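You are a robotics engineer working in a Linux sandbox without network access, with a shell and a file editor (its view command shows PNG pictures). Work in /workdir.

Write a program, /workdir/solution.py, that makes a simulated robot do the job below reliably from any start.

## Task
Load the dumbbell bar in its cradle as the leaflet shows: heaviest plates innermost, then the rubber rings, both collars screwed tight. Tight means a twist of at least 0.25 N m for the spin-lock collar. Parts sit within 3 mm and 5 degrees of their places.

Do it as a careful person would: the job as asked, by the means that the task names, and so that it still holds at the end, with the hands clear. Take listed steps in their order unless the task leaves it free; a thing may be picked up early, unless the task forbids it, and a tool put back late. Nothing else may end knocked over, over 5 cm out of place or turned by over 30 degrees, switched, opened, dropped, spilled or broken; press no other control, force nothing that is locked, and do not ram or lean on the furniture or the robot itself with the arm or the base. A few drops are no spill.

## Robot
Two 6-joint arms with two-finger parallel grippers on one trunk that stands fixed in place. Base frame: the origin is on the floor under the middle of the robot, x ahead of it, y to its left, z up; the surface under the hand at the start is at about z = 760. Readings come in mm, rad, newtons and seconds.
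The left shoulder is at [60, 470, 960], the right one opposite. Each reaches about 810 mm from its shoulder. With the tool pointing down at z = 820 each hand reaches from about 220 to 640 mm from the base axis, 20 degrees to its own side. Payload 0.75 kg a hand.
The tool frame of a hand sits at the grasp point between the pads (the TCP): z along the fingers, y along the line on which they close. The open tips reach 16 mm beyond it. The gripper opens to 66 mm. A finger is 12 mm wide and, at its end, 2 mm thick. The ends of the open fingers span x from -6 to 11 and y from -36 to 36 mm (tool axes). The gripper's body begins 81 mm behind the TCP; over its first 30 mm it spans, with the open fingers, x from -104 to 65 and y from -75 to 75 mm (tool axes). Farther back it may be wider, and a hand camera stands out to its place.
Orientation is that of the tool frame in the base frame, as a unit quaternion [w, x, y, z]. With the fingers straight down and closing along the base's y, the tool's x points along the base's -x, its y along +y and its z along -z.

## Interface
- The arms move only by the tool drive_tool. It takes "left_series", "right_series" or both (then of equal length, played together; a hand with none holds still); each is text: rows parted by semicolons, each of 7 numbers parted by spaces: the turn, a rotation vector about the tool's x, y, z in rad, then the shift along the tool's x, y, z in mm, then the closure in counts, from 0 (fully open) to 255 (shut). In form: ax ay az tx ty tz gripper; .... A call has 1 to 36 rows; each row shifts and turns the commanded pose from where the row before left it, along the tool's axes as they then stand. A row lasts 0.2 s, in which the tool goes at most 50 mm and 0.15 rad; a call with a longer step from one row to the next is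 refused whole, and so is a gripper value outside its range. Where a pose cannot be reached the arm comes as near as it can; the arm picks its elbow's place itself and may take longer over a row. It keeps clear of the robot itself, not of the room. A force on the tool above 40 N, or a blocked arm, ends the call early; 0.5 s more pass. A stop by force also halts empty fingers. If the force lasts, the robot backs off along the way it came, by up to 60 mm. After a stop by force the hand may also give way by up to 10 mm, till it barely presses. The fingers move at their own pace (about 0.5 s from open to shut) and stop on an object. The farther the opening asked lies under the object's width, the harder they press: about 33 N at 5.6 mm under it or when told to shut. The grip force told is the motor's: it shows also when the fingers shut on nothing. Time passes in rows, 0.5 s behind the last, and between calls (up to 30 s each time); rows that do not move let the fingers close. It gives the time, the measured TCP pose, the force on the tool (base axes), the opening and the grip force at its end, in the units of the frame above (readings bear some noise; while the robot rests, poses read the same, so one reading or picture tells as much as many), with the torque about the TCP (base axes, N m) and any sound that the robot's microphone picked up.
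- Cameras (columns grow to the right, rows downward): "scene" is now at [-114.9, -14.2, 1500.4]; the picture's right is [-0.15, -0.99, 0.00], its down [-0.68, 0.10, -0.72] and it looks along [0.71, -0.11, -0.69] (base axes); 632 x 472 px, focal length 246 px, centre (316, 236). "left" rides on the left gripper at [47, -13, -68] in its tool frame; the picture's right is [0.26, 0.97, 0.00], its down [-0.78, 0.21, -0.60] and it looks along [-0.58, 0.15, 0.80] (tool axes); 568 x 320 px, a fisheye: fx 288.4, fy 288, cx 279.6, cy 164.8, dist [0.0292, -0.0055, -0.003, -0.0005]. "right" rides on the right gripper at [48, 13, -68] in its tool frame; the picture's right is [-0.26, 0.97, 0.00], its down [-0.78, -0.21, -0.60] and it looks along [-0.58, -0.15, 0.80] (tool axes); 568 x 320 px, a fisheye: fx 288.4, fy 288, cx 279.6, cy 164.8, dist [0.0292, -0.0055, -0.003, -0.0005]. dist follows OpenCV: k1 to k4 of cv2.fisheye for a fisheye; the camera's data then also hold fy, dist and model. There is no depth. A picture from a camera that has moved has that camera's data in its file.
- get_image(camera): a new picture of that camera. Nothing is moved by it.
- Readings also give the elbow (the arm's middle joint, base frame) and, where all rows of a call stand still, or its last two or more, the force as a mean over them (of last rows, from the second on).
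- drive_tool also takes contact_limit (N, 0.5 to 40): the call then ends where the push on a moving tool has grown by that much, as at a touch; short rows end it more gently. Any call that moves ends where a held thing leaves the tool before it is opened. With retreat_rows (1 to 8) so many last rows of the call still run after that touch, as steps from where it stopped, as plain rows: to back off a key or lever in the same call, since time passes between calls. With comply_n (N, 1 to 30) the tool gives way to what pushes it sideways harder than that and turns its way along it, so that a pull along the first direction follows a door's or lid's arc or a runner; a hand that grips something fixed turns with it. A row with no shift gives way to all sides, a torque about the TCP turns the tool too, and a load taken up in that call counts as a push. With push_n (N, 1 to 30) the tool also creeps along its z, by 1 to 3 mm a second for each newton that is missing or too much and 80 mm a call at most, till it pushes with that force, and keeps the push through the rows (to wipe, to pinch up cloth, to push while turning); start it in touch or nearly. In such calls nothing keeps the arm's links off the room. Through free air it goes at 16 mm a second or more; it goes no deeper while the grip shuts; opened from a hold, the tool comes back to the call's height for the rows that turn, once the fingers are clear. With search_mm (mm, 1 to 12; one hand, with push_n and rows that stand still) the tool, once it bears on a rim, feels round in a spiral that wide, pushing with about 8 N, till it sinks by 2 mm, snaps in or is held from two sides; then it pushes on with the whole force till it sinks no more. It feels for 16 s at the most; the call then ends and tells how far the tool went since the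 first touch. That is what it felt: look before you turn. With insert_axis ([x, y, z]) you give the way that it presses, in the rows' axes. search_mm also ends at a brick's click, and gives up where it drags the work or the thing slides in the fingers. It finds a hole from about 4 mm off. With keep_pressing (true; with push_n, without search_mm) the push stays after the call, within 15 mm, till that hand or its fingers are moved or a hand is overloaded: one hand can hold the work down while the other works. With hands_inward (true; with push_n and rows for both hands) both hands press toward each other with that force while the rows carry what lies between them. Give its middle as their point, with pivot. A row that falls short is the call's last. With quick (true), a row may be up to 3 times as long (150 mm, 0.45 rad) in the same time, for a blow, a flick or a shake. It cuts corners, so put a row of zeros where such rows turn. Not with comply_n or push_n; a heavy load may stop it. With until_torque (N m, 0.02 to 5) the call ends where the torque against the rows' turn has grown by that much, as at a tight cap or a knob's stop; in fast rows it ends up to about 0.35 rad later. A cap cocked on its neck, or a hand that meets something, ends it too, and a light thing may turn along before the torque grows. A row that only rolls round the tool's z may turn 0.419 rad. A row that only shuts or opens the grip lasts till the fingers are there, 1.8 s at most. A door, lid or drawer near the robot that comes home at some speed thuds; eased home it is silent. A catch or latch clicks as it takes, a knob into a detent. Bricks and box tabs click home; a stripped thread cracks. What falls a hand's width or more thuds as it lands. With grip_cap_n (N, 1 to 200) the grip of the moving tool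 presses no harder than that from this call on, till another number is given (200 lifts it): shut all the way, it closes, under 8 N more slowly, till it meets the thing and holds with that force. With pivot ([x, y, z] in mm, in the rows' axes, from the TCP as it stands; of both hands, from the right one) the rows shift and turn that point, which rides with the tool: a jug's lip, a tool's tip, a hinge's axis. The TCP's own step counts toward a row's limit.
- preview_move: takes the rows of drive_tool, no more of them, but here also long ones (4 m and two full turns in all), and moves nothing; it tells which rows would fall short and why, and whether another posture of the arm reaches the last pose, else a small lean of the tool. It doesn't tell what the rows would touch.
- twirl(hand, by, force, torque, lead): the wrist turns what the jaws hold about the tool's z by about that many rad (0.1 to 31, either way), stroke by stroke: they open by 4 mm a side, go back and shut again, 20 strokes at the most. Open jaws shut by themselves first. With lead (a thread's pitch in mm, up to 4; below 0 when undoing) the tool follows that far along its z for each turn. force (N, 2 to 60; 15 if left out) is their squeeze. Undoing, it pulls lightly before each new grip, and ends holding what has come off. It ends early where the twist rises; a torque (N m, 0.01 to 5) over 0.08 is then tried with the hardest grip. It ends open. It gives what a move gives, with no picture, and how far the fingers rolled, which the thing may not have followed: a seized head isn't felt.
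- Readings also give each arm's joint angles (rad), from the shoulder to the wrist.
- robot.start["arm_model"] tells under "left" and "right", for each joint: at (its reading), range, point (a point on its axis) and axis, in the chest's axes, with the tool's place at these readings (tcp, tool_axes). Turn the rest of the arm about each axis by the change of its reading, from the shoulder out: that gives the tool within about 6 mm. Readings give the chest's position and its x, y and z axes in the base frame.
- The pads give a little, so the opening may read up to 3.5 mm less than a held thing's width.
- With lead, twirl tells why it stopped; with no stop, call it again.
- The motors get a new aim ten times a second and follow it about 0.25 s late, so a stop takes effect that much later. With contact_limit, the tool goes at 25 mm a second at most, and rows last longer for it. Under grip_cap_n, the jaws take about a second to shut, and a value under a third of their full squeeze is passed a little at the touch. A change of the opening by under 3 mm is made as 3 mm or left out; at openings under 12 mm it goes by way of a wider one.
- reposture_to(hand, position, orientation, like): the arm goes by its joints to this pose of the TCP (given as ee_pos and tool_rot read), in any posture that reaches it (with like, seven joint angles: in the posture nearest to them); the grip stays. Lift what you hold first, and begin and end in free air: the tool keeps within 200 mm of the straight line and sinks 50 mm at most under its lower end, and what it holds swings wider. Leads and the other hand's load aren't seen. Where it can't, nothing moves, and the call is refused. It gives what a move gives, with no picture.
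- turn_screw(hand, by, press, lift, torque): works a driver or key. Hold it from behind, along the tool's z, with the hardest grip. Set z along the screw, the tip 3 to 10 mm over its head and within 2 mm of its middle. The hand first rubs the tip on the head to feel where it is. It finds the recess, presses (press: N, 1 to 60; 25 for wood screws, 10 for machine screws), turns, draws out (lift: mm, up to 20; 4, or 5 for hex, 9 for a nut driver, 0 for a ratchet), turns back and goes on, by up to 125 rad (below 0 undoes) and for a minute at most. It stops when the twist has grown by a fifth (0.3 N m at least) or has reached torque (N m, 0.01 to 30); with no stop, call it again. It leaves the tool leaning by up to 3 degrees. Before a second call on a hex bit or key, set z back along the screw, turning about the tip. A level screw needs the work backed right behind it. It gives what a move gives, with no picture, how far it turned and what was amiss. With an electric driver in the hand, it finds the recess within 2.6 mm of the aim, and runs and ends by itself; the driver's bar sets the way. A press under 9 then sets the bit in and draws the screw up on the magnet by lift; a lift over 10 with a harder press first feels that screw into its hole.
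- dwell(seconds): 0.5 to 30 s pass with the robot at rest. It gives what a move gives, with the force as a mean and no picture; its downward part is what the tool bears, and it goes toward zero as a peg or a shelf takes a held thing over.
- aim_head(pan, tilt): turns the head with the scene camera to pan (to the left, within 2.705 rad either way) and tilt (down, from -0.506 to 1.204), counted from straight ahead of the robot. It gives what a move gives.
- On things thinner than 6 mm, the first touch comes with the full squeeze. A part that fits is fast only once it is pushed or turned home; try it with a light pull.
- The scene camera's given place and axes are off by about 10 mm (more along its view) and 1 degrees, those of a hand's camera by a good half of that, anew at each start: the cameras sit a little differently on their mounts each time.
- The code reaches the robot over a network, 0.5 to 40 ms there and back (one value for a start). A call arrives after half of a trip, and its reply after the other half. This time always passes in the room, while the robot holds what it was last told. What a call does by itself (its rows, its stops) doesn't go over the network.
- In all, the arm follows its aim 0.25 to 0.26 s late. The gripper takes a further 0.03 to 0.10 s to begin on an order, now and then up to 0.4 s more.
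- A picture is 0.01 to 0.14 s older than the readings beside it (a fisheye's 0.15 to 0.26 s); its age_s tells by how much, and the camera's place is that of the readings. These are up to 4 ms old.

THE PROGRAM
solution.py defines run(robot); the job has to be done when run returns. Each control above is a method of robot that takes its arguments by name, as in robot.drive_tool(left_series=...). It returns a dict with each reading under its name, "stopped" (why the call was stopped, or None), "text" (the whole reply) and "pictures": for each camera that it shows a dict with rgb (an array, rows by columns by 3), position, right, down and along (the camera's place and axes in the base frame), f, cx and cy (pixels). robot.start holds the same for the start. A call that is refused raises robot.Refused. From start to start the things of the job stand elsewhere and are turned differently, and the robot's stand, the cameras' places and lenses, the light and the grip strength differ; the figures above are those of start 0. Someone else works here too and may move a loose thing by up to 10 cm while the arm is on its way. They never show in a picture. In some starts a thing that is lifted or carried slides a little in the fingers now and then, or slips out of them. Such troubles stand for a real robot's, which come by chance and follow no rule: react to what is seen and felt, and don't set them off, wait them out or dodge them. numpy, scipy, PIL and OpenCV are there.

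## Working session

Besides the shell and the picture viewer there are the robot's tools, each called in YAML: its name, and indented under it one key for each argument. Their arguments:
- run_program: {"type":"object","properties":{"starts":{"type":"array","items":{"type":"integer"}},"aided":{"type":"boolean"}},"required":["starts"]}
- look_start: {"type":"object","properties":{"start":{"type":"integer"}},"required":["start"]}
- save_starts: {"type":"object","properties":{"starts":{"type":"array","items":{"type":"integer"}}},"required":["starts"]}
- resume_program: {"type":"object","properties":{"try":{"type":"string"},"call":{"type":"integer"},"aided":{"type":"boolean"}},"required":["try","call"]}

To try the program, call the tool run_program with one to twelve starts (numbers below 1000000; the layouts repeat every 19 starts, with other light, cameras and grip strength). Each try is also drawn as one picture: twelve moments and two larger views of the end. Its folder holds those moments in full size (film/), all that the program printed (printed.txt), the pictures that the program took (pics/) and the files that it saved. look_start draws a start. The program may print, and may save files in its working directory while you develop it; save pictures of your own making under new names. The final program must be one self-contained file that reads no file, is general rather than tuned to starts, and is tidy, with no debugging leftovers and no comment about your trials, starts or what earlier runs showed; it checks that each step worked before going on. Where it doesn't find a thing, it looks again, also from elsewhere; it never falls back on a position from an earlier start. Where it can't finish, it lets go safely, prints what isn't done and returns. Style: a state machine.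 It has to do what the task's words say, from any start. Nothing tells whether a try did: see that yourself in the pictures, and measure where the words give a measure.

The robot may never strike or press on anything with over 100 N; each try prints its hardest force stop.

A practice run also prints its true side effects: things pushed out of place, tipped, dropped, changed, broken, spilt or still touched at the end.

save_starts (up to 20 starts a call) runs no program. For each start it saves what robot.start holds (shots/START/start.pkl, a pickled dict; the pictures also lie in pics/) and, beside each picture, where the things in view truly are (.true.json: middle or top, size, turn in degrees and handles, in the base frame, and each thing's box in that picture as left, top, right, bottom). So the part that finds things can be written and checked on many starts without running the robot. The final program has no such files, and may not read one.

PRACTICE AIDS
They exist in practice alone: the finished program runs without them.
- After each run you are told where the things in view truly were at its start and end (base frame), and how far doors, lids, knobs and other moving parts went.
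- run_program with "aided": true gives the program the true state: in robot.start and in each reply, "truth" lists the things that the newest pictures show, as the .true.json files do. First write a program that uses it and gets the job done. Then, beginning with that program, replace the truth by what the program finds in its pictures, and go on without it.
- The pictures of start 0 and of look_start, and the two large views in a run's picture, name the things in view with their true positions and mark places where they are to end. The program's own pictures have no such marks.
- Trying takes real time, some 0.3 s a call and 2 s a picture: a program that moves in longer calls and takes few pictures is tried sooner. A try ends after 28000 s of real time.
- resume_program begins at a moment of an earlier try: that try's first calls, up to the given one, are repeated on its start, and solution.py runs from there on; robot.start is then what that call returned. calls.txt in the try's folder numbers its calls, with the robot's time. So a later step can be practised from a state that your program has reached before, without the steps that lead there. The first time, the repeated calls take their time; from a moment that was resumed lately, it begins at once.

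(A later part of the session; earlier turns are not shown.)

View /workdir/view/a.png

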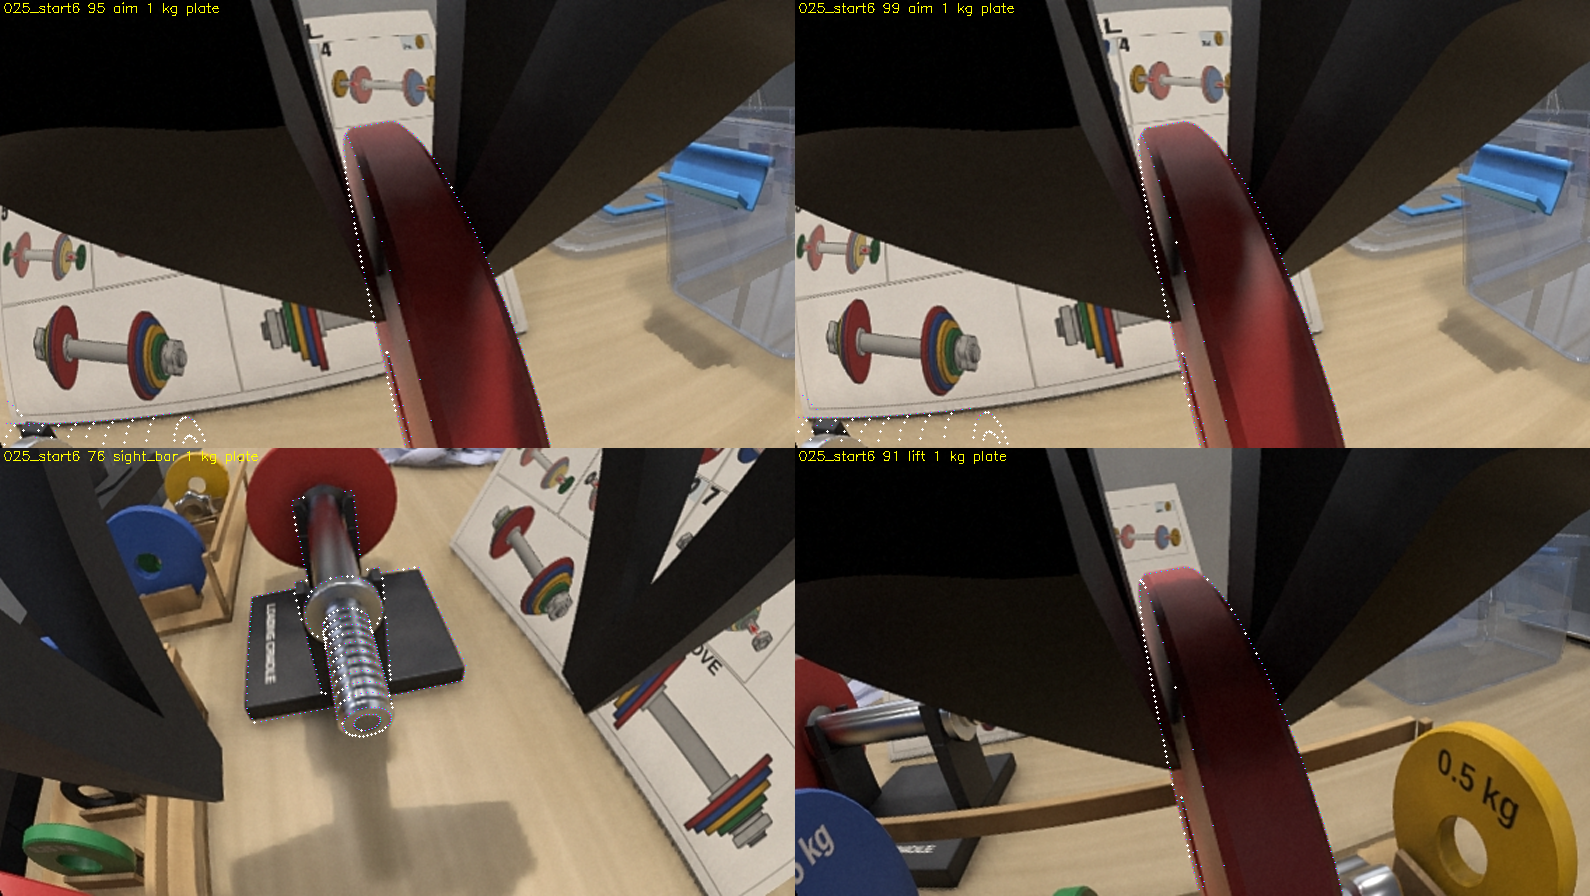

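```bash
cd /workdir; wc -l dev/p*.py; cat dev/mk.sh
```

```text
   69 dev/p0_head.py
  200 dev/p1_motion.py
  136 dev/p2_things.py
  246 dev/p3a_fit.py
  110 dev/p3b_looks.py
  144 dev/p3c_eyes.py
  409 dev/p4_job.py
 1314 total
#!/bin/bash
# mk.sh dev|final [RESUME tuple] [extra.py]
cd /workdir/dev
cat p0_head.py p1_motion.py p2_things.py p3a_fit.py p3b_looks.py p3c_eyes.py p4_job.py | grep -v "DEBUG" > ../solution.py
[ "$1" = dev ] && cat zz_dev.py $3 >> ../solution.py
[ -n "$2" ] && echo "RESUME = $2" >> ../solution.py
python3 -m py_compile ../solution.py; python3 -m pyflakes ../solution.py 2>/dev/null | head
```

```bash
cd /workdir/dev; cat p4_job.py
```

```text
# ---------------------------------------------------------------- the job

FINGERTIPS = np.array([-1.8, 0.0, 16.0])    # the edge that leads when both fingers push
GAP = 4.0                 # between a part and the bar's tip before it is fed on
PLAY = 0.8                # left between plates; the collar takes it up
STROKE = 2 * np.pi / 3    # two lobes of the collar
SNUG, TIGHT = 0.2, 0.45   # N m as read, which includes about 0.1 N m of the wrist's own friction
TRIES = 6                 # troubles borne in one step


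class Job:
    """The state machine. Each state is a method that returns the name of the next one."""

    def __init__(self, robot):
        self.cell = Cell(robot)
        self.eyes = Eyes(self.cell)
        self.ends = [End(Arm(self.cell, "left"), 1), End(Arm(self.cell, "right"), -1)]
        self.steps = [(end, kind) for kind in ORDER for end in self.ends]
        self.end, self.kind = self.steps[0]
        self.held = None      # the part in the hand, in the tool frame
        self.line = None      # where its middle is fed from, and the tool's axes for that
        self.troubles, self.trouble = 0, None
        self.state = "wake"

    def advance(self):
        try:
            return getattr(self, self.state)()
        except Trouble as trouble:
            self.troubles, self.trouble = self.troubles + 1, trouble
            print(f"Trouble in {self.state}: {trouble}")
            return "recover" if self.troubles <= TRIES else "give_up"

    @property
    def arm(self):
        return self.end.arm

    @property
    def part(self):
        """The step's part as last seen in its holder."""
        if self.kind not in self.end.waiting:
            raise Trouble(f"the {self.arm.name} holder has not been found")
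        return self.end.waiting[self.kind]

    # -- moves that several states share

    def pitch_for(self, places, axis, spot, best=36):
        """The side grip, with the pitch nearest to `best`, in which the arm reaches these places with ease."""
        tools = [side_grip(axis, pitch) for pitch in sorted(range(5, 55, 5), key=lambda degrees: abs(degrees - best))]
        return min(tools, key=lambda tool: max(self.arm.strain(place, tool, spot) for place in places))

    @staticmethod
    def rise(arm):
        """Take an empty hand up above all the things."""
        at = arm.pose()[0]
        missing = TABLE + 200 - at[2]
        if missing > 10:
            arm.shift((UP + 0.4 * unit(across(arm.chain.points[0] - at, UP))) * missing)

    def park(self, end):
        arm, place, tool = end.arm, np.array([300.0, end.side * 400.0, TABLE + 300]), side_grip(LEFT, 0)
        try:
            self.rise(arm)
            arm.move(place, tool, pace=38)
        except OutOfReach:
            arm.follow([arm.solve(place, tool, arm.chain.zero)])

    def slide(self, spot, tool, origin, direction, length, force, most):
        """Push from origin till `length` is covered or `most` newtons move nothing; gives the way covered."""
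        arm, step = self.arm, 3.0
        covered = (arm.pose(spot)[0] - origin) @ direction
        for _ in range(50):
            if covered > length - 0.5 or force > most:
                break
            step = min(step, length - covered, max(length - covered - 2.0, 1.0))
            arm.press(origin + direction * (covered + step), tool, spot, direction * max(force, 0.01))
            before, covered = covered, (arm.pose(spot)[0] - origin) @ direction
            gain = covered - before
            if gain < max(0.8, 0.5 * step):
                force += max(1.0, 0.35 * force)
            elif gain > step + 2.0:
                force = max(force - 1.0, 0.0)
            step = float(np.clip(gain * 1.5, 0.5, 7.0))
        return covered

    def feel_in(self, origin, tool):
        """Rub the held part round on the bar's tip till it sinks on; gives the origin of the line on which it did."""
        arm, inward = self.arm, -self.end.outward
        ahead = np.cross(inward, UP)
        arm.press(origin + inward * (GAP + 1.0), tool, arm.spot, inward * 0.01)
        for count in range(22):
            radius, angle = 1.05 * np.sqrt(max(count - 1, 0)), 2.4 * count
            line = origin + radius * (ahead * np.cos(angle) + UP * np.sin(angle))
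            covered = (arm.pose(arm.spot)[0] - origin) @ inward
            arm.press(line + inward * (covered + 1.5), tool, arm.spot, inward * (1.5 if count < 2 else 3.0))
            way = arm.pose(arm.spot)[0] - origin
            if way @ inward > GAP + 5.5:
                return origin + across(way, inward)
        raise Trouble(f"the {self.kind.name} does not go onto the bar")

    def check_hold(self):
        """Feel and see how the part sits in the fingers; gives the picture."""
        if not self.gripping():
            raise Trouble(f"the {self.kind.name} has left the fingers")
        view = self.eyes.look(self.arm)
        self.held = self.eyes.fit_held(view, self.held)
        self.arm.spot = self.held.centre
        if not self.held.well_held():
            raise Trouble(f"the {self.kind.name} has slid in the fingers")
        return view

    def gripping(self):
        low, high = (44, 57) if self.kind is COLLAR else (self.kind.thickness - 3.5, self.kind.thickness + 3)
        return low < self.arm.width < high

    def let_go(self):
        """Open the fingers and draw them back the way they came."""
        arm, kind = self.arm, self.kind
        arm.weight, arm.spot, self.held = 0.0, ORIGIN, None
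        arm.relax()
        arm.jaws(66 if kind is COLLAR else max(kind.thickness + 8, arm.width))
        arm.shift(-arm.pose()[1][:, 2] * (kind.radius + 25), pace=15)

    def see_bar(self, spread, slack, cradle=False):
        """Look at the bar's end with an empty hand, and check that its outermost part is on it."""
        end = self.end
        fit = self.eyes.fit_bar(self.eyes.look(self.arm), end, spread, slack, cradle)
        if end.loaded and fit.support(end.outermost.look) < 0.28:
            raise Trouble(f"the {end.outermost.name} does not show on the bar")

    # -- states: finding the way about

    def wake(self):
        for end in self.ends:
            end.arm.anchor()
            self.park(end)
            self.eyes.calibrate(end.arm)
        return "survey"

    def survey(self):
        pan, tilt = ((0.0, 0.8), (0.0, 0.65), (0.3, 0.8), (-0.3, 0.8), (0.0, 1.0))[self.troubles % 5]
        self.cell.call("aim_head", pan=pan, tilt=tilt)
        self.eyes.survey(self.ends)
        return "sight_bar"

    def sight_bar(self):
        arm, end = self.arm, self.end
        arm.jaws(66, wait=False)
        tools = [fork_grip(end.outward, lean + 5 * (self.troubles % 3)) for lean in (10, 20, 30)]
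        poses = [(end.point(BAR_HALF + 30) - tool[:, 2] * 110, tool) for tool in tools]
        arm.move(*min(poses, key=lambda pose: arm.strain(*pose)), pace=38)
        self.see_bar(15.0, 3.0, cradle=True)
        if end.outermost is COLLAR:
            return "take_collar"
        return "push" if self.kind in end.loaded or end.slack > 8 else "find"

    def find(self):
        arm, end, kind = self.arm, self.end, self.kind
        arm.jaws(66, wait=False)
        for along in (0, 70, -70):
            centre = self.part.centre + end.row * along
            height = TABLE + 200 - centre[2]
            if kind is COLLAR:
                arm.move(centre + UP * height + end.row * 80, fork_grip(end.row, 15), pace=38)
            else:
                axis = rotation(UP * -end.side * np.radians(25 + 10 * (self.troubles % 2))) @ end.row * end.side
                place = centre + height * (UP - 0.65 * np.cross(axis, UP))
                arm.move(place, self.pitch_for([place], axis, ORIGIN, best=10), pace=38)
            found = self.eyes.find(end, self.part)
            if found:
                end.note_found(found)
                return "grasp"
        raise Trouble(f"the {arm.name} {kind.name} is not to be seen")

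    # -- states: fetching a part

    def grasp(self):
        arm, end, kind = self.arm, self.end, self.kind
        spot = np.array(kind.spot, float)
        if kind is COLLAR:
            hover, near = spot + [5, 0, 70], spot + [3, 0, 8]
            tool = fork_grip(self.part.normal, 30)
        else:
            hover, near = np.array([-5.0, end.side * 18.0, kind.radius + 50]), spot + [0, 0, 5]
            tool = self.pitch_for([self.part.centre], self.part.normal * end.side, spot)
            arm.jaws(kind.thickness + 28, wait=False)
        normal = tool.T @ self.part.normal
        arm.move(self.part.centre, tool, hover)
        end.waiting[kind] = self.eyes.refine(end, self.part, 8.0, 0.04)
        edge_on = end.on_floor(self.part) if kind is RING else None
        end.waiting[kind] = edge_on or self.part
        tool = turn_onto(tool @ normal, self.part.normal) @ tool
        if kind is not COLLAR:
            arm.move(self.part.centre, tool, np.array([spot[0] - 8, 0, kind.radius + 28]), pace=15)
        arm.move(self.part.centre, tool, near, pace=12)
        end.waiting[kind] = self.eyes.refine(end, self.part, (0.8, 2.0, 0.8) if edge_on else 2.0, 0.015)
        arm.move(self.part.centre, tool, spot, pace=8, within=1.2)
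        arm.jaws(0)
        if not self.gripping():
            raise Trouble(f"the fingers missed the {kind.name}")
        self.held = Part(kind, spot, normal)
        return "lift"

    def lift(self):
        arm = self.arm
        arm.weight, arm.spot = self.kind.mass * 9.81, self.held.centre
        tcp, tool = arm.pose()
        arm.shift(UP * 25, pace=8)
        try:
            self.check_hold()
        finally:
            self.end.foot = tcp + tool @ self.held.centre - UP * self.kind.radius
        return "carry"

    def carry(self):
        arm, end, kind = self.arm, self.end, self.kind
        goal = end.point(BAR_HALF + kind.thickness / 2 + 40)
        if kind is COLLAR:
            tool = fork_grip(end.outward, 30)
        else:
            tool = self.pitch_for([goal, end.point(BAR_HALF - 25)], end.outward * end.side, arm.spot)
        self.travel(goal + UP * 8, tool)
        self.line = goal, tool
        return "aim"

    def travel(self, goal, tool):
        """Carry the held part over the holder's rail and the bar's tip, and lower it to a place."""
        arm = self.arm
        at = arm.pose(arm.spot)[0]
        if norm((goal - at)[:2]) > 60:
            height = HOLDER_FLOOR + self.kind.radius + 98
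            for place, axes in ((at, None), (goal, tool)):
                arm.move(across(place, UP) + UP * height, axes, arm.spot, pace=22)
        arm.move(goal, tool, arm.spot, pace=18)

    # -- states: putting it on the bar

    def aim(self):
        arm, end, kind = self.arm, self.end, self.kind
        for gap, spread, above in ((20.0, 11.0, 1.5), (GAP, 5.0, 0.0), (GAP, (2.2, 0.8, 2.2), 0.0)):
            self.eyes.fit_bar(self.check_hold(), end, spread, 1.0)
            at, tool = arm.pose(arm.spot)[0], self.line[1]
            tool = turn_onto(tool @ self.held.normal, end.axis) @ tool
            along = (at - end.tip) @ end.axis
            origin = at - across(at - end.tip, end.axis) + end.outward * (gap + kind.thickness / 2 - along)
            self.line = origin, tool
            if norm(origin - at) > 1.0:
                arm.move(origin + UP * above, tool, arm.spot, pace=8, within=None if above else 1.0)
        return "thread"

    def thread(self):
        arm, end, kind = self.arm, self.end, self.kind
        origin, tool = self.line
        start = BAR_HALF + kind.thickness / 2 + GAP
        length = start - min(kind.home + kind.short + max(end.slack, 0) * (kind is not COLLAR), BAR_HALF - 7)
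        while arm.chain.inverse(origin - end.outward * (length + 10), tool, arm.q, arm.spot) is None and length > 20:
            length -= 3
        covered = self.slide(arm.spot, tool, self.feel_in(origin, tool), -end.outward, length, 1.0, 6.0)
        arm.relax()
        if start - covered > BAR_HALF - 4.5 or not self.gripping():
            raise Trouble(f"the {kind.name} does not go far enough onto the bar")
        end.loaded[kind], end.roll = start - covered, 0.0
        self.let_go()
        if kind is COLLAR:
            return "sight_bar"
        arm.shift(UP * 40 + end.outward * 50)
        return "push"

    def push(self):
        """Push the outermost part home with both fingertips astride the bar."""
        arm, end = self.arm, self.end
        kind, tool = end.outermost, fork_grip(end.outward, 45)
        arm.jaws(min(50, 1.6 * kind.radius), wait=False)
        arm.move(end.point(BAR_HALF + 45) + UP * 70, tool, FINGERTIPS)
        for attempt in range(4):
            arm.move(end.point(BAR_HALF + 25) + UP * 15, tool, FINGERTIPS, pace=20)
            self.see_bar(2.4 if attempt else 9.0, 3.0)
            if end.slack < PLAY + 1.0 + 0.4 * attempt:
                break
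            if attempt == 3:
                raise Trouble(f"the {kind.name} stays {end.slack:.0f} mm from its place")
            tool = fork_grip(end.axis, 45)
            origin = end.point(end.loaded[kind] + kind.thickness / 2 + 5) + UP * 4
            arm.move(origin, tool, FINGERTIPS, pace=10, within=2)
            weight = sum(other.mass * 9.81 for other, distance in end.loaded.items() if distance > other.home + 2.5)
            covered = self.slide(FINGERTIPS, tool, origin, -end.outward, 5 + end.slack - PLAY, 1.5,
                                 3 + 0.35 * weight + 2 * attempt)
            end.loaded[kind] -= max(covered - 5, 0)
            end.close_up()
        arm.shift(UP * 95 + end.outward * 20)
        return "step_done" if self.kind in end.loaded else "find"

    # -- states: screwing a collar

    def take_collar(self):
        arm, end = self.arm, self.end
        arm.move(end.point(BAR_HALF + 65) + UP * 100, fork_grip(end.outward, 45))
        arm.move(end.point(BAR_HALF + 60) + UP * 40, fork_grip(end.outward, 70), pace=15)
        self.see_bar(12.0, 1.5)
        arm.move(end.point(BAR_HALF + 40) + UP * 3, fork_grip(end.outward, 90), pace=10, within=2)
        self.see_bar(6.0, 1.5)
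        arm.move(end.point(end.loaded[COLLAR] + 30), fork_grip(end.axis, 90), pace=8, within=1.5)
        self.see_bar(2.4, 1.0)
        return "screw"

    def screw(self):
        arm, end = self.arm, self.end
        first = rotation([0, 0, -STROKE if end.side > 0 else 0.0])
        for stroke in range(24):
            arm.move(end.point(end.loaded[COLLAR] + 11), fork_grip(end.axis, 90) @ first, pace=8, within=1.0)
            if stroke % 3 == 0:
                self.see_bar(1.5, 1.0)
                arm.move(end.point(end.loaded[COLLAR] + 11), fork_grip(end.axis, 90) @ first, within=1.0)
            arm.jaws(0)
            if not self.gripping():
                raise Trouble("the fingers missed the collar")
            twist = self.turn_collar()
            arm.relax()
            arm.jaws(66)
            if twist >= TIGHT:
                self.see_bar(1.5, 1.0)
                if end.slack > 2.5:
                    raise Trouble(f"the collar is stiff {end.slack:.0f} mm from its place")
                arm.shift(end.outward * 55, pace=12)
                arm.move(end.point(BAR_HALF + 65) + UP * 30, fork_grip(end.outward, 75), pace=15)
                arm.move(end.point(BAR_HALF + 65) + UP * 110, fork_grip(end.outward, 45))
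                return "step_done"
        raise Trouble("the collar does not come tight")

    def turn_collar(self):
        """One stroke with the collar in the fingers, ended early once it is tight; gives the last twist."""
        arm, end = self.arm, self.end
        q, angle, twist = arm.q, 0.0, 0.0
        while angle < STROKE - 1e-6 and twist < TIGHT:
            angle = min(angle + (STROKE / 6 if twist < SNUG else STROKE / 15), STROKE)
            twist = arm.roll(q, angle, -end.outward * 2.5)
        level, upward = square_axes(end.axis)
        jaws = arm.pose()[1][:, 1]
        end.roll = np.arctan2(jaws @ upward, jaws @ level)
        end.loaded[COLLAR] = max(end.loaded[COLLAR] - THREAD_PITCH * angle / (2 * np.pi), COLLAR.home)
        end.close_up()
        return twist

    # -- states: ending a step, well or not

    def step_done(self):
        self.park(self.end)
        self.steps.pop(0)
        self.troubles = 0
        if not self.steps:
            print("Done: the bar is loaded and both collars are tight.")
            return None
        self.end, self.kind = self.steps[0]
        return "sight_bar"

    def recover(self):
        arm, end = self.arm, self.end
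        if self.held and self.gripping():
            self.back_off()
            return "carry" if self.held.well_held() and self.troubles % 3 else "put_back"
        if arm.pose()[0][2] < TABLE + 185:
            self.let_go()
        arm.weight, arm.spot, self.held = 0.0, ORIGIN, None
        self.park(end)
        arm.anchor()
        return "survey" if len(self.eyes.mounts) == len(self.ends) else "wake"

    def back_off(self):
        """Draw the held part off the bar, if it is on it or at its tip."""
        arm, end = self.arm, self.end
        at = arm.pose(arm.spot)[0]
        missing = BAR_HALF + self.kind.thickness / 2 + 30 - end.distance(at)
        if missing > 0 and norm(across(at - end.tip, end.outward)) < 40:
            arm.shift(end.outward * missing, pace=8)

    def put_back(self):
        """Stand the held part in its slot again."""
        arm, slot = self.arm, self.part
        tool = turn_onto(arm.pose()[1] @ self.held.normal, slot.normal) @ arm.pose()[1]
        if norm((arm.pose(arm.spot)[0] - slot.centre)[:2]) > 15:
            self.travel(slot.centre + UP * 50, tool)
        for aside in (0, 2, -2, 4, -4):
            height = (arm.pose(arm.spot)[0] - slot.centre)[2]
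            origin = slot.centre + slot.normal * aside + UP * height
            if self.slide(arm.spot, tool, origin, -UP, height + 2, 1.0, 8.0) > height - 4:
                break
        self.let_go()
        self.rise(arm)
        return "find" if self.troubles <= TRIES else "give_up"

    def give_up(self):
        if self.troubles <= TRIES + 2:
            self.troubles += 1
            if self.held and self.gripping():
                self.back_off()
                return "put_back"
            if self.arm.pose()[0][2] < TABLE + 185:
                self.let_go()
            self.park(self.end)
        print(f"Stopped, as {self.trouble}. Not done: "
              + ", ".join(f"{end.arm.name} {kind.name}" for end, kind in self.steps))
        return None


def run(robot):
    job = Job(robot)
    while job.state:
        job.state = job.advance()
```

```bash
cd /workdir/dev; cat p0_head.py p1_motion.py p2_things.py
```

```text
"""Load a spin-lock dumbbell bar: plates by weight, rubber rings, then both collars screwed tight.

Lengths are in mm, angles in rad unless a name says degrees, forces in N.
"""
from dataclasses import dataclass, field

import cv2
import numpy as np
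from scipy.ndimage import correlate1d, gaussian_filter1d, maximum_filter1d
from scipy.spatial.transform import Rotation

UP = np.array([0.0, 0.0, 1.0])
LEFT = np.array([0.0, 1.0, 0.0])
ORIGIN = np.zeros(3)


class Trouble(Exception):
    """A step did not work out."""


class OutOfReach(Trouble):
    """A move was not begun, as the arm cannot make it."""


# ---------------------------------------------------------------- geometry

def norm(v):
    return float(np.linalg.norm(v))


def unit(v):
    return np.asarray(v, float) / norm(v)


def across(v, axis):
    """The part of v that is square to a unit axis."""
    return v - axis * (v @ axis)


def rotation(vector):
    return cv2.Rodrigues(np.asarray(vector, float))[0]


def rotation_vector(matrix):
    return Rotation.from_matrix(matrix).as_rotvec()


def turn_onto(a, b):
    """The smallest rotation that takes direction a onto direction b."""
    axis = np.cross(a, b)
    return rotation(axis * np.arctan2(norm(axis), a @ b) / max(norm(axis), 1e-12))


def side_grip(axis, pitch_degrees):
    """Tool axes with the jaws closing along `axis` and the fingers pitched forward from straight down."""
    pitch = np.radians(pitch_degrees)
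    ahead = unit(np.cross(axis, UP))
    z = ahead * np.sin(pitch) + np.cross(axis, ahead) * np.cos(pitch)
    return np.column_stack([np.cross(axis, z), axis, z])


def fork_grip(outward, lean_degrees):
    """Tool axes with the jaws closing across the bar, leaning in from its end, camera outermost."""
    lean = np.radians(lean_degrees)
    up = unit(across(UP, outward))
    z = -outward * np.sin(lean) - up * np.cos(lean)
    x = outward * np.cos(lean) - up * np.sin(lean)
    return np.column_stack([x, np.cross(z, x), z])


# ---------------------------------------------------------------- arms

class Chain:
    """Kinematics of one arm, from the model that the robot gives."""

    def __init__(self, model, chest):
        self.live = [i for i, axis in enumerate(model["axis"]) if norm(axis) > 0.5]
        self.zero = np.array(model["at"])[self.live]
        self.range = np.array(model["range"])[self.live]
        self.points = np.array(model["point"])[self.live] + chest
        self.axes = np.array([unit(model["axis"][i]) for i in self.live])
        self.tcp = np.array(model["tcp"]) + chest
        self.tool = Rotation.from_matrix(np.array(model["tool_axes"]).T).as_matrix()

    def forward(self, q, spot=ORIGIN):
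        """Place of a point that rides with the tool, the tool's axes, and the Jacobian there."""
        turn, shift, axes, points = np.eye(3), ORIGIN, [], []
        for axis, point, angle in zip(self.axes, self.points, q - self.zero):
            axes.append(turn @ axis)
            points.append(turn @ point + shift)
            turn = turn @ rotation(axis * angle)
            shift = points[-1] - turn @ point
        tool = turn @ self.tool
        place = turn @ self.tcp + shift + tool @ spot
        axes = np.array(axes)
        return place, tool, np.vstack([np.cross(axes, place - np.array(points)).T, axes.T])

    def inverse(self, place, tool, q, spot=ORIGIN, shoulder=None):
        """Joints near q for that pose, or None. With the shoulder held, the tool gives way, mainly about its y."""
        q, weights, damping, allowed = np.array(q, float), np.eye(6), 1e-5, 0.005
        weights[:3] /= 200
        if shoulder is not None:
            q[1], weights[3:, 3:], damping, allowed = shoulder, np.diag([0.1, 0.015, 0.1]) @ tool.T, 1e-3, 0.05
        for _ in range(80):
            at, axes, jacobian = self.forward(q, spot)
            error = weights @ np.r_[place - at, rotation_vector(tool @ axes.T)]
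            jacobian = weights @ jacobian
            if shoulder is not None:
                jacobian[:, 1] = 0
            step = np.linalg.solve(jacobian.T @ jacobian + (damping + 0.1 * error @ error) * np.eye(6), jacobian.T @ error)
            if np.abs(step).max() < 2e-5:
                break
            q = np.clip(q + step * min(1, 0.3 / np.abs(step).max()), *self.range.T)
        return q if norm(error) < allowed else None


class Arm:
    """One arm. Its joints are soft and stick, so each is aimed past its goal by what it will lag."""

    STIFFNESS = np.array([60.0, 200.0, 230.0, 50.0, 100.0, 9.5])     # N m / rad
    FRICTION = np.array([2.0, 13.0, 8.0, 3.0, 3.0, 5.0]) / 1000      # lag that friction causes
    OWN_WEIGHT = 16.9                                                # N, as if all of it hung at the wrist
    WRIST = np.array([0.0, 0.0, -200.0])                             # in the tool frame
    LIFT_LIMIT = 12.0                                                # N m that the shoulder can raise

    def __init__(self, cell, name):
        self.cell, self.name = cell, name
        self.chain = Chain(cell.reply["arm_model"][name], np.array(cell.reply["chest position"]))
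        self.aim = self.q
        self.bias, self.friction, self.way = np.zeros(6), self.FRICTION.copy(), np.zeros(6)
        self.spread = np.array([np.diag([0.01, 0.3 * lag]) ** 2 for lag in self.FRICTION])
        self.closure = 0
        self.weight, self.spot = 0.0, ORIGIN

    def reading(self, key):
        return self.cell.reply[f"{self.name}_{key}"]

    @property
    def q(self):
        """Joint angles, refined by the more finely given place of the tool."""
        q = np.array(self.reading("joint angles"))[self.chain.live]
        place, _, jacobian = self.chain.forward(q)
        linear = jacobian[:3]
        return q + linear.T @ np.linalg.solve(linear @ linear.T + 4e3 * np.eye(3), self.reading("ee_pos") - place)

    @property
    def width(self):
        return self.reading("grip_width")

    def pose(self, spot=ORIGIN):
        return self.chain.forward(self.q, spot)[:2]

    def flex(self, q, force, spot):
        """How far the aim has to lead the joints for the tool to exert that force."""
        return self.chain.forward(q, spot)[2][:3].T @ force / 1000 / self.STIFFNESS

    def lead(self, q, way):
        return self.bias + self.flex(q, self.weight * UP, self.spot) + self.friction * way

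    def send(self, aims, rest=1, **options):
        """Play a list of joint aims as rows."""
        rows, (place, tool, _) = [], self.chain.forward(self.aim)
        for aim in aims:
            end, end_tool, _ = self.chain.forward(aim)
            count = int(max(norm(end - place) / 40, np.abs(aim - self.aim).max() / 0.2,
                            norm(rotation_vector(tool.T @ end_tool)) / 0.13)) + 1
            for q in np.linspace(self.aim, aim, count + 1)[1:]:
                end, end_tool, _ = self.chain.forward(q)
                rows.append(np.r_[rotation_vector(tool.T @ end_tool), tool.T @ (end - place)])
                place, tool = end, end_tool
            self.aim = aim
        rows += [np.zeros(6)] * rest
        lines = [" ".join(f"{v:.6f}" for v in row) + f" {self.closure}" for row in rows]
        for first in range(0, len(lines), 36):
            series = {f"{self.name}_series": "; ".join(lines[first:first + 36])}
            reply = self.cell.call("drive_tool", **series, **options)
            if reply["stopped"] or "commanded pose is now" in reply["text"] or "out of reach" in reply["text"]:
                self.aim, self.way = self.q, np.zeros(6)
                raise Trouble(f"the {self.name} arm was stopped: {reply['stopped'] or 'out of reach'}")

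    def shoulder_load(self, q):
        loads = ((self.OWN_WEIGHT, self.WRIST), (self.weight, self.spot))
        return -sum(weight * self.chain.forward(q, spot)[2][2, 1] for weight, spot in loads) / 1000

    def strain(self, place, tool, spot=ORIGIN):
        """By how much a pose straightens the elbow or the wrist, or rolls the forearm, beyond what is easy."""
        q = self.chain.inverse(place, tool, self.chain.zero, spot)
        return np.inf if q is None else max(0.7 - q[2], 0.5 - q[4], abs(q[3]) - 1.3, 0.0)

    def solve(self, place, tool, q, spot=ORIGIN):
        """Joints for a pose. A shoulder that bears more than it can raise is only let down, with the elbow bent."""
        goal = self.chain.inverse(place, tool, q, spot)
        if self.shoulder_load(q) > self.LIFT_LIMIT and (goal is None or goal[1] < q[1] or goal[2] < 0.6):
            goal = self.chain.inverse(place, tool, q, spot, shoulder=q[1])
        if goal is None:
            raise OutOfReach(f"the {self.name} arm cannot reach {np.round(place)}")
        return goal

    def follow(self, path):
        """Move through joint goals in free air, and learn the joints' lag from where they come to rest."""
        start = last = self.q
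        aims = []
        for q in path:
            self.way = np.where(np.abs(q - last) > 7e-4, np.sign(q - last), self.way)
            aims.append(q + self.lead(q, self.way))
            last = q
        self.send(aims)
        now = self.q
        surprise = self.aim - now - self.lead(now, self.way)
        for joint in np.flatnonzero((np.abs(now - start) > 1e-3) | (np.abs(last - start) > 1e-3)):
            spread, blend = self.spread[joint], np.array([1.0, self.way[joint]])
            spread += np.diag([2e-3 + 0.01 * min(np.abs(last - start).max(), 0.6), 6e-4]) ** 2
            gain = spread @ blend / (blend @ spread @ blend + 2.5e-3 ** 2)
            spread -= np.outer(gain, blend @ spread)
            self.bias[joint] += gain[0] * surprise[joint]
            self.friction[joint] = max(self.friction[joint] + gain[1] * surprise[joint], 1e-3)

    def move(self, place, tool=None, spot=ORIGIN, pace=30.0, within=None):
        """Take a point that rides with the tool straight to a place; `within` asks for that accuracy."""
        q = self.q
        start, axes, _ = self.chain.forward(q, spot)
        tool = axes if tool is None else tool
        twist = rotation_vector(tool @ axes.T)
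        count = int(max(norm(place - start) / pace, norm(twist) / 0.11)) + 1
        path = []
        for share in np.linspace(0, 1, count + 1)[1:]:
            q = self.solve(start + share * (place - start), rotation(share * twist) @ axes, q, spot)
            path.append(q)
        self.follow(path)
        for _ in range(4 if within else 0):
            if norm(self.pose(spot)[0] - place) < within:
                break
            self.follow([self.solve(place, tool, self.q, spot)])

    def shift(self, step, **options):
        self.move(self.pose()[0] + step, **options)

    def press(self, place, tool, spot, force):
        """Aim at a pose that lies at or near a touch, and add a force there."""
        q = self.solve(place, tool, self.q, spot)
        onward = np.linalg.lstsq(self.chain.forward(q, spot)[2], np.r_[unit(force), ORIGIN], rcond=None)[0]
        self.way = np.clip((q - self.q + 2 * onward) / 1.5e-3, -1, 1)
        self.send([q + self.lead(q, self.way) + self.flex(q, force, spot)], rest=0)

    def roll(self, q, angle, force):
        """Roll the tool about its z from the joints q while pushing; gives the twist that it then exerts."""
        _, tool, jacobian = self.chain.forward(q)
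        self.way = np.r_[np.zeros(5), np.sign(jacobian[3:, 5] @ tool[:, 2])]
        self.send([q + self.way * angle + self.lead(q, self.way) + self.flex(q, force, ORIGIN)], rest=0)
        return -tool[:, 2] @ self.reading("moment")

    def relax(self):
        """Aim where the arm is, so that it presses on nothing."""
        q = self.q
        self.way = np.zeros(6)
        self.send([q + self.lead(q, self.way)])

    def jaws(self, opening, wait=True):
        self.closure = int(np.clip(round((66 - opening) / 0.259), 0, 255))
        if wait:
            self.send([], rest=4)

    def anchor(self):
        """Make the robot's commanded pose and the aim kept here the same."""
        self.aim = self.q
        place, tool, _ = self.chain.forward(self.aim)
        self.cell.call("reposture_to", hand=self.name, position=place.tolist(),
                       orientation=np.roll(Rotation.from_matrix(tool).as_quat(), 1).tolist())


# ---------------------------------------------------------------- the things of the job

BAR_HALF = 148.0          # from the bar's middle to either tip
BAR_RADIUS = 12.5
HOLE = 13.5               # radius of the hole in a plate or ring
FLANGE = 75.0             # from the bar's middle to the face that the first plate rests on
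THREAD_START = 140.0      # where a collar's middle stops sliding and has to be turned
THREAD_PITCH = 2.0
TABLE = 760.0
BAR_HEIGHT = TABLE + 90.0
HOLDER_FLOOR = TABLE + 9.0


@dataclass(frozen=True)
class Kind:
    name: str
    look: str
    radius: float
    thickness: float
    mass: float           # kg
    spot: tuple           # where its middle sits in the tool frame when it is held
    home: float           # its middle's distance from the bar's middle when loaded
    short: float          # how far from home the fingers have to let go of it
    support: float = 0.5  # how much of its outline a picture has to bear out


RED = Kind("1 kg plate", "red", 64.0, 10.0, 1.0, (18, 0, 40), 80.0, 2.0)
BLUE = Kind("0.75 kg plate", "blue", 56.5, 10.0, 0.75, (16, 0, 35), 90.0, 27.0)
YELLOW = Kind("0.5 kg plate", "yellow", 46.5, 10.0, 0.5, (10, 0, 33), 100.0, 24.0)
GREEN = Kind("0.25 kg plate", "green", 34.0, 10.0, 0.25, (4, 0, 33), 110.0, 20.0)
RING = Kind("rubber ring", "black", 24.5, 5.0, 0.01, (3, 0, 33), 117.5, 16.0, 0.6)
COLLAR = Kind("collar", "chrome", 27.5, 20.0, 0.15, (-3.5, 0, 3.5), 130.0, 8.0, 0.56)
PLATES = (RED, BLUE, YELLOW, GREEN)
ORDER = (*PLATES, RING, COLLAR)


@dataclass
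class Part:
    """A loose part as last seen; its normal points away from the bar's middle."""
    kind: Kind
    centre: np.ndarray
    normal: np.ndarray

    def well_held(self):
        """Whether a part given in the tool frame is held surely and with its hole free."""
        x, _, z = self.centre
        fingertips = np.hypot(max(abs(x - 3) - 5, 0), z - 16)
        return (norm(self.centre - self.kind.spot) < 10
                and (self.kind is COLLAR or HOLE - 1.5 < fingertips < self.kind.radius - 3))


@dataclass
class End:
    """One end of the bar with the arm that serves it; tip and axis are as that arm's camera sees them."""
    arm: Arm
    side: int
    outward: np.ndarray = None
    tip: np.ndarray = None
    axis: np.ndarray = None
    rough: np.ndarray = None                        # the tip by the head's camera, till the hand's has seen it too
    offset: np.ndarray = 0.0                        # from what the head's camera sees to what the hand's does
    row: np.ndarray = None                          # the direction of the holder's row of slots
    foot: np.ndarray = None                         # where the part last lifted stood on the holder's floor
    roll: float = 0.0                               # how far its collar is turned
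    waiting: dict = field(default_factory=dict)     # kind -> Part still in the holder
    loaded: dict = field(default_factory=dict)      # kind -> its middle's distance from the bar's middle

    @property
    def outermost(self):
        return next(reversed(self.loaded), None)

    @property
    def slack(self):
        """How far the outermost part is from home."""
        return self.loaded[self.outermost] - self.outermost.home if self.loaded else 0.0

    def point(self, distance):
        """The point on the bar's axis at that distance from its middle."""
        return self.tip + self.outward * (distance - BAR_HALF)

    def distance(self, point):
        return BAR_HALF + (point - self.tip) @ self.outward

    def close_up(self):
        """Where the outermost part has been pushed against others, these have gone along."""
        limit = np.inf
        for kind in reversed(self.loaded):
            self.loaded[kind] = max(min(self.loaded[kind], limit - kind.thickness / 2), kind.home)
            limit = self.loaded[kind] - kind.thickness / 2

    def bears(self, point):
        """Whether a thing seen about there is part of the bar's load."""
        return self.distance(point) < BAR_HALF + 10 and norm(across(point - self.tip, self.outward)[:2]) < 70

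    def note_row(self, plates):
        """Note plates seen in the holder; the parts not yet seen are presumed in the gaps between them."""
        if not plates:
            return
        feet = sorted((across(plate.centre, UP) for plate in plates), key=self.distance)
        if self.row is None or len(feet) > 2:
            self.row = unit(feet[-1] - feet[0]) if norm(feet[-1] - feet[0]) > 120 else self.outward
        gaps = [(a + b) / 2 for a, b in zip(feet, feet[1:]) if norm(b - a) > 70] or feet
        for kind in ORDER:
            foot = gaps[-1 if kind is COLLAR else 0]
            self.waiting.setdefault(kind, Part(kind, foot + UP * (HOLDER_FLOOR + kind.radius), self.row))
        self.waiting.update({plate.kind: Part(plate.kind, plate.centre, self.row) for plate in plates})

    def note_found(self, found):
        """Note a part found by the hand's camera; where a plate was off, so are the others in its holder."""
        shift = across(found.centre - self.waiting[found.kind].centre, UP) * (found.kind in PLATES)
        self.waiting = {kind: Part(kind, part.centre + shift, part.normal) for kind, part in self.waiting.items()}
        self.waiting[found.kind] = found

    def on_floor(self, part):
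        """The part as it would stand in line with the one last lifted, if that is about where it is; else None."""
        aside = None if self.foot is None else across(part.centre - UP * part.kind.radius - self.foot, self.row)
        return Part(part.kind, part.centre - aside, part.normal) if aside is not None and norm(aside) < 14 else None


class Cell:
    """The robot, with its newest readings."""

    def __init__(self, robot):
        self.robot, self.reply = robot, robot.start

    def call(self, control, **arguments):
        try:
            self.reply = getattr(self.robot, control)(**arguments)
        except self.robot.Refused as refusal:
            raise Trouble(f"{control} was refused: {refusal}") from refusal
        return self.reply

    def picture(self, camera):
        return self.robot.get_image(camera=camera)["pictures"][camera]
```

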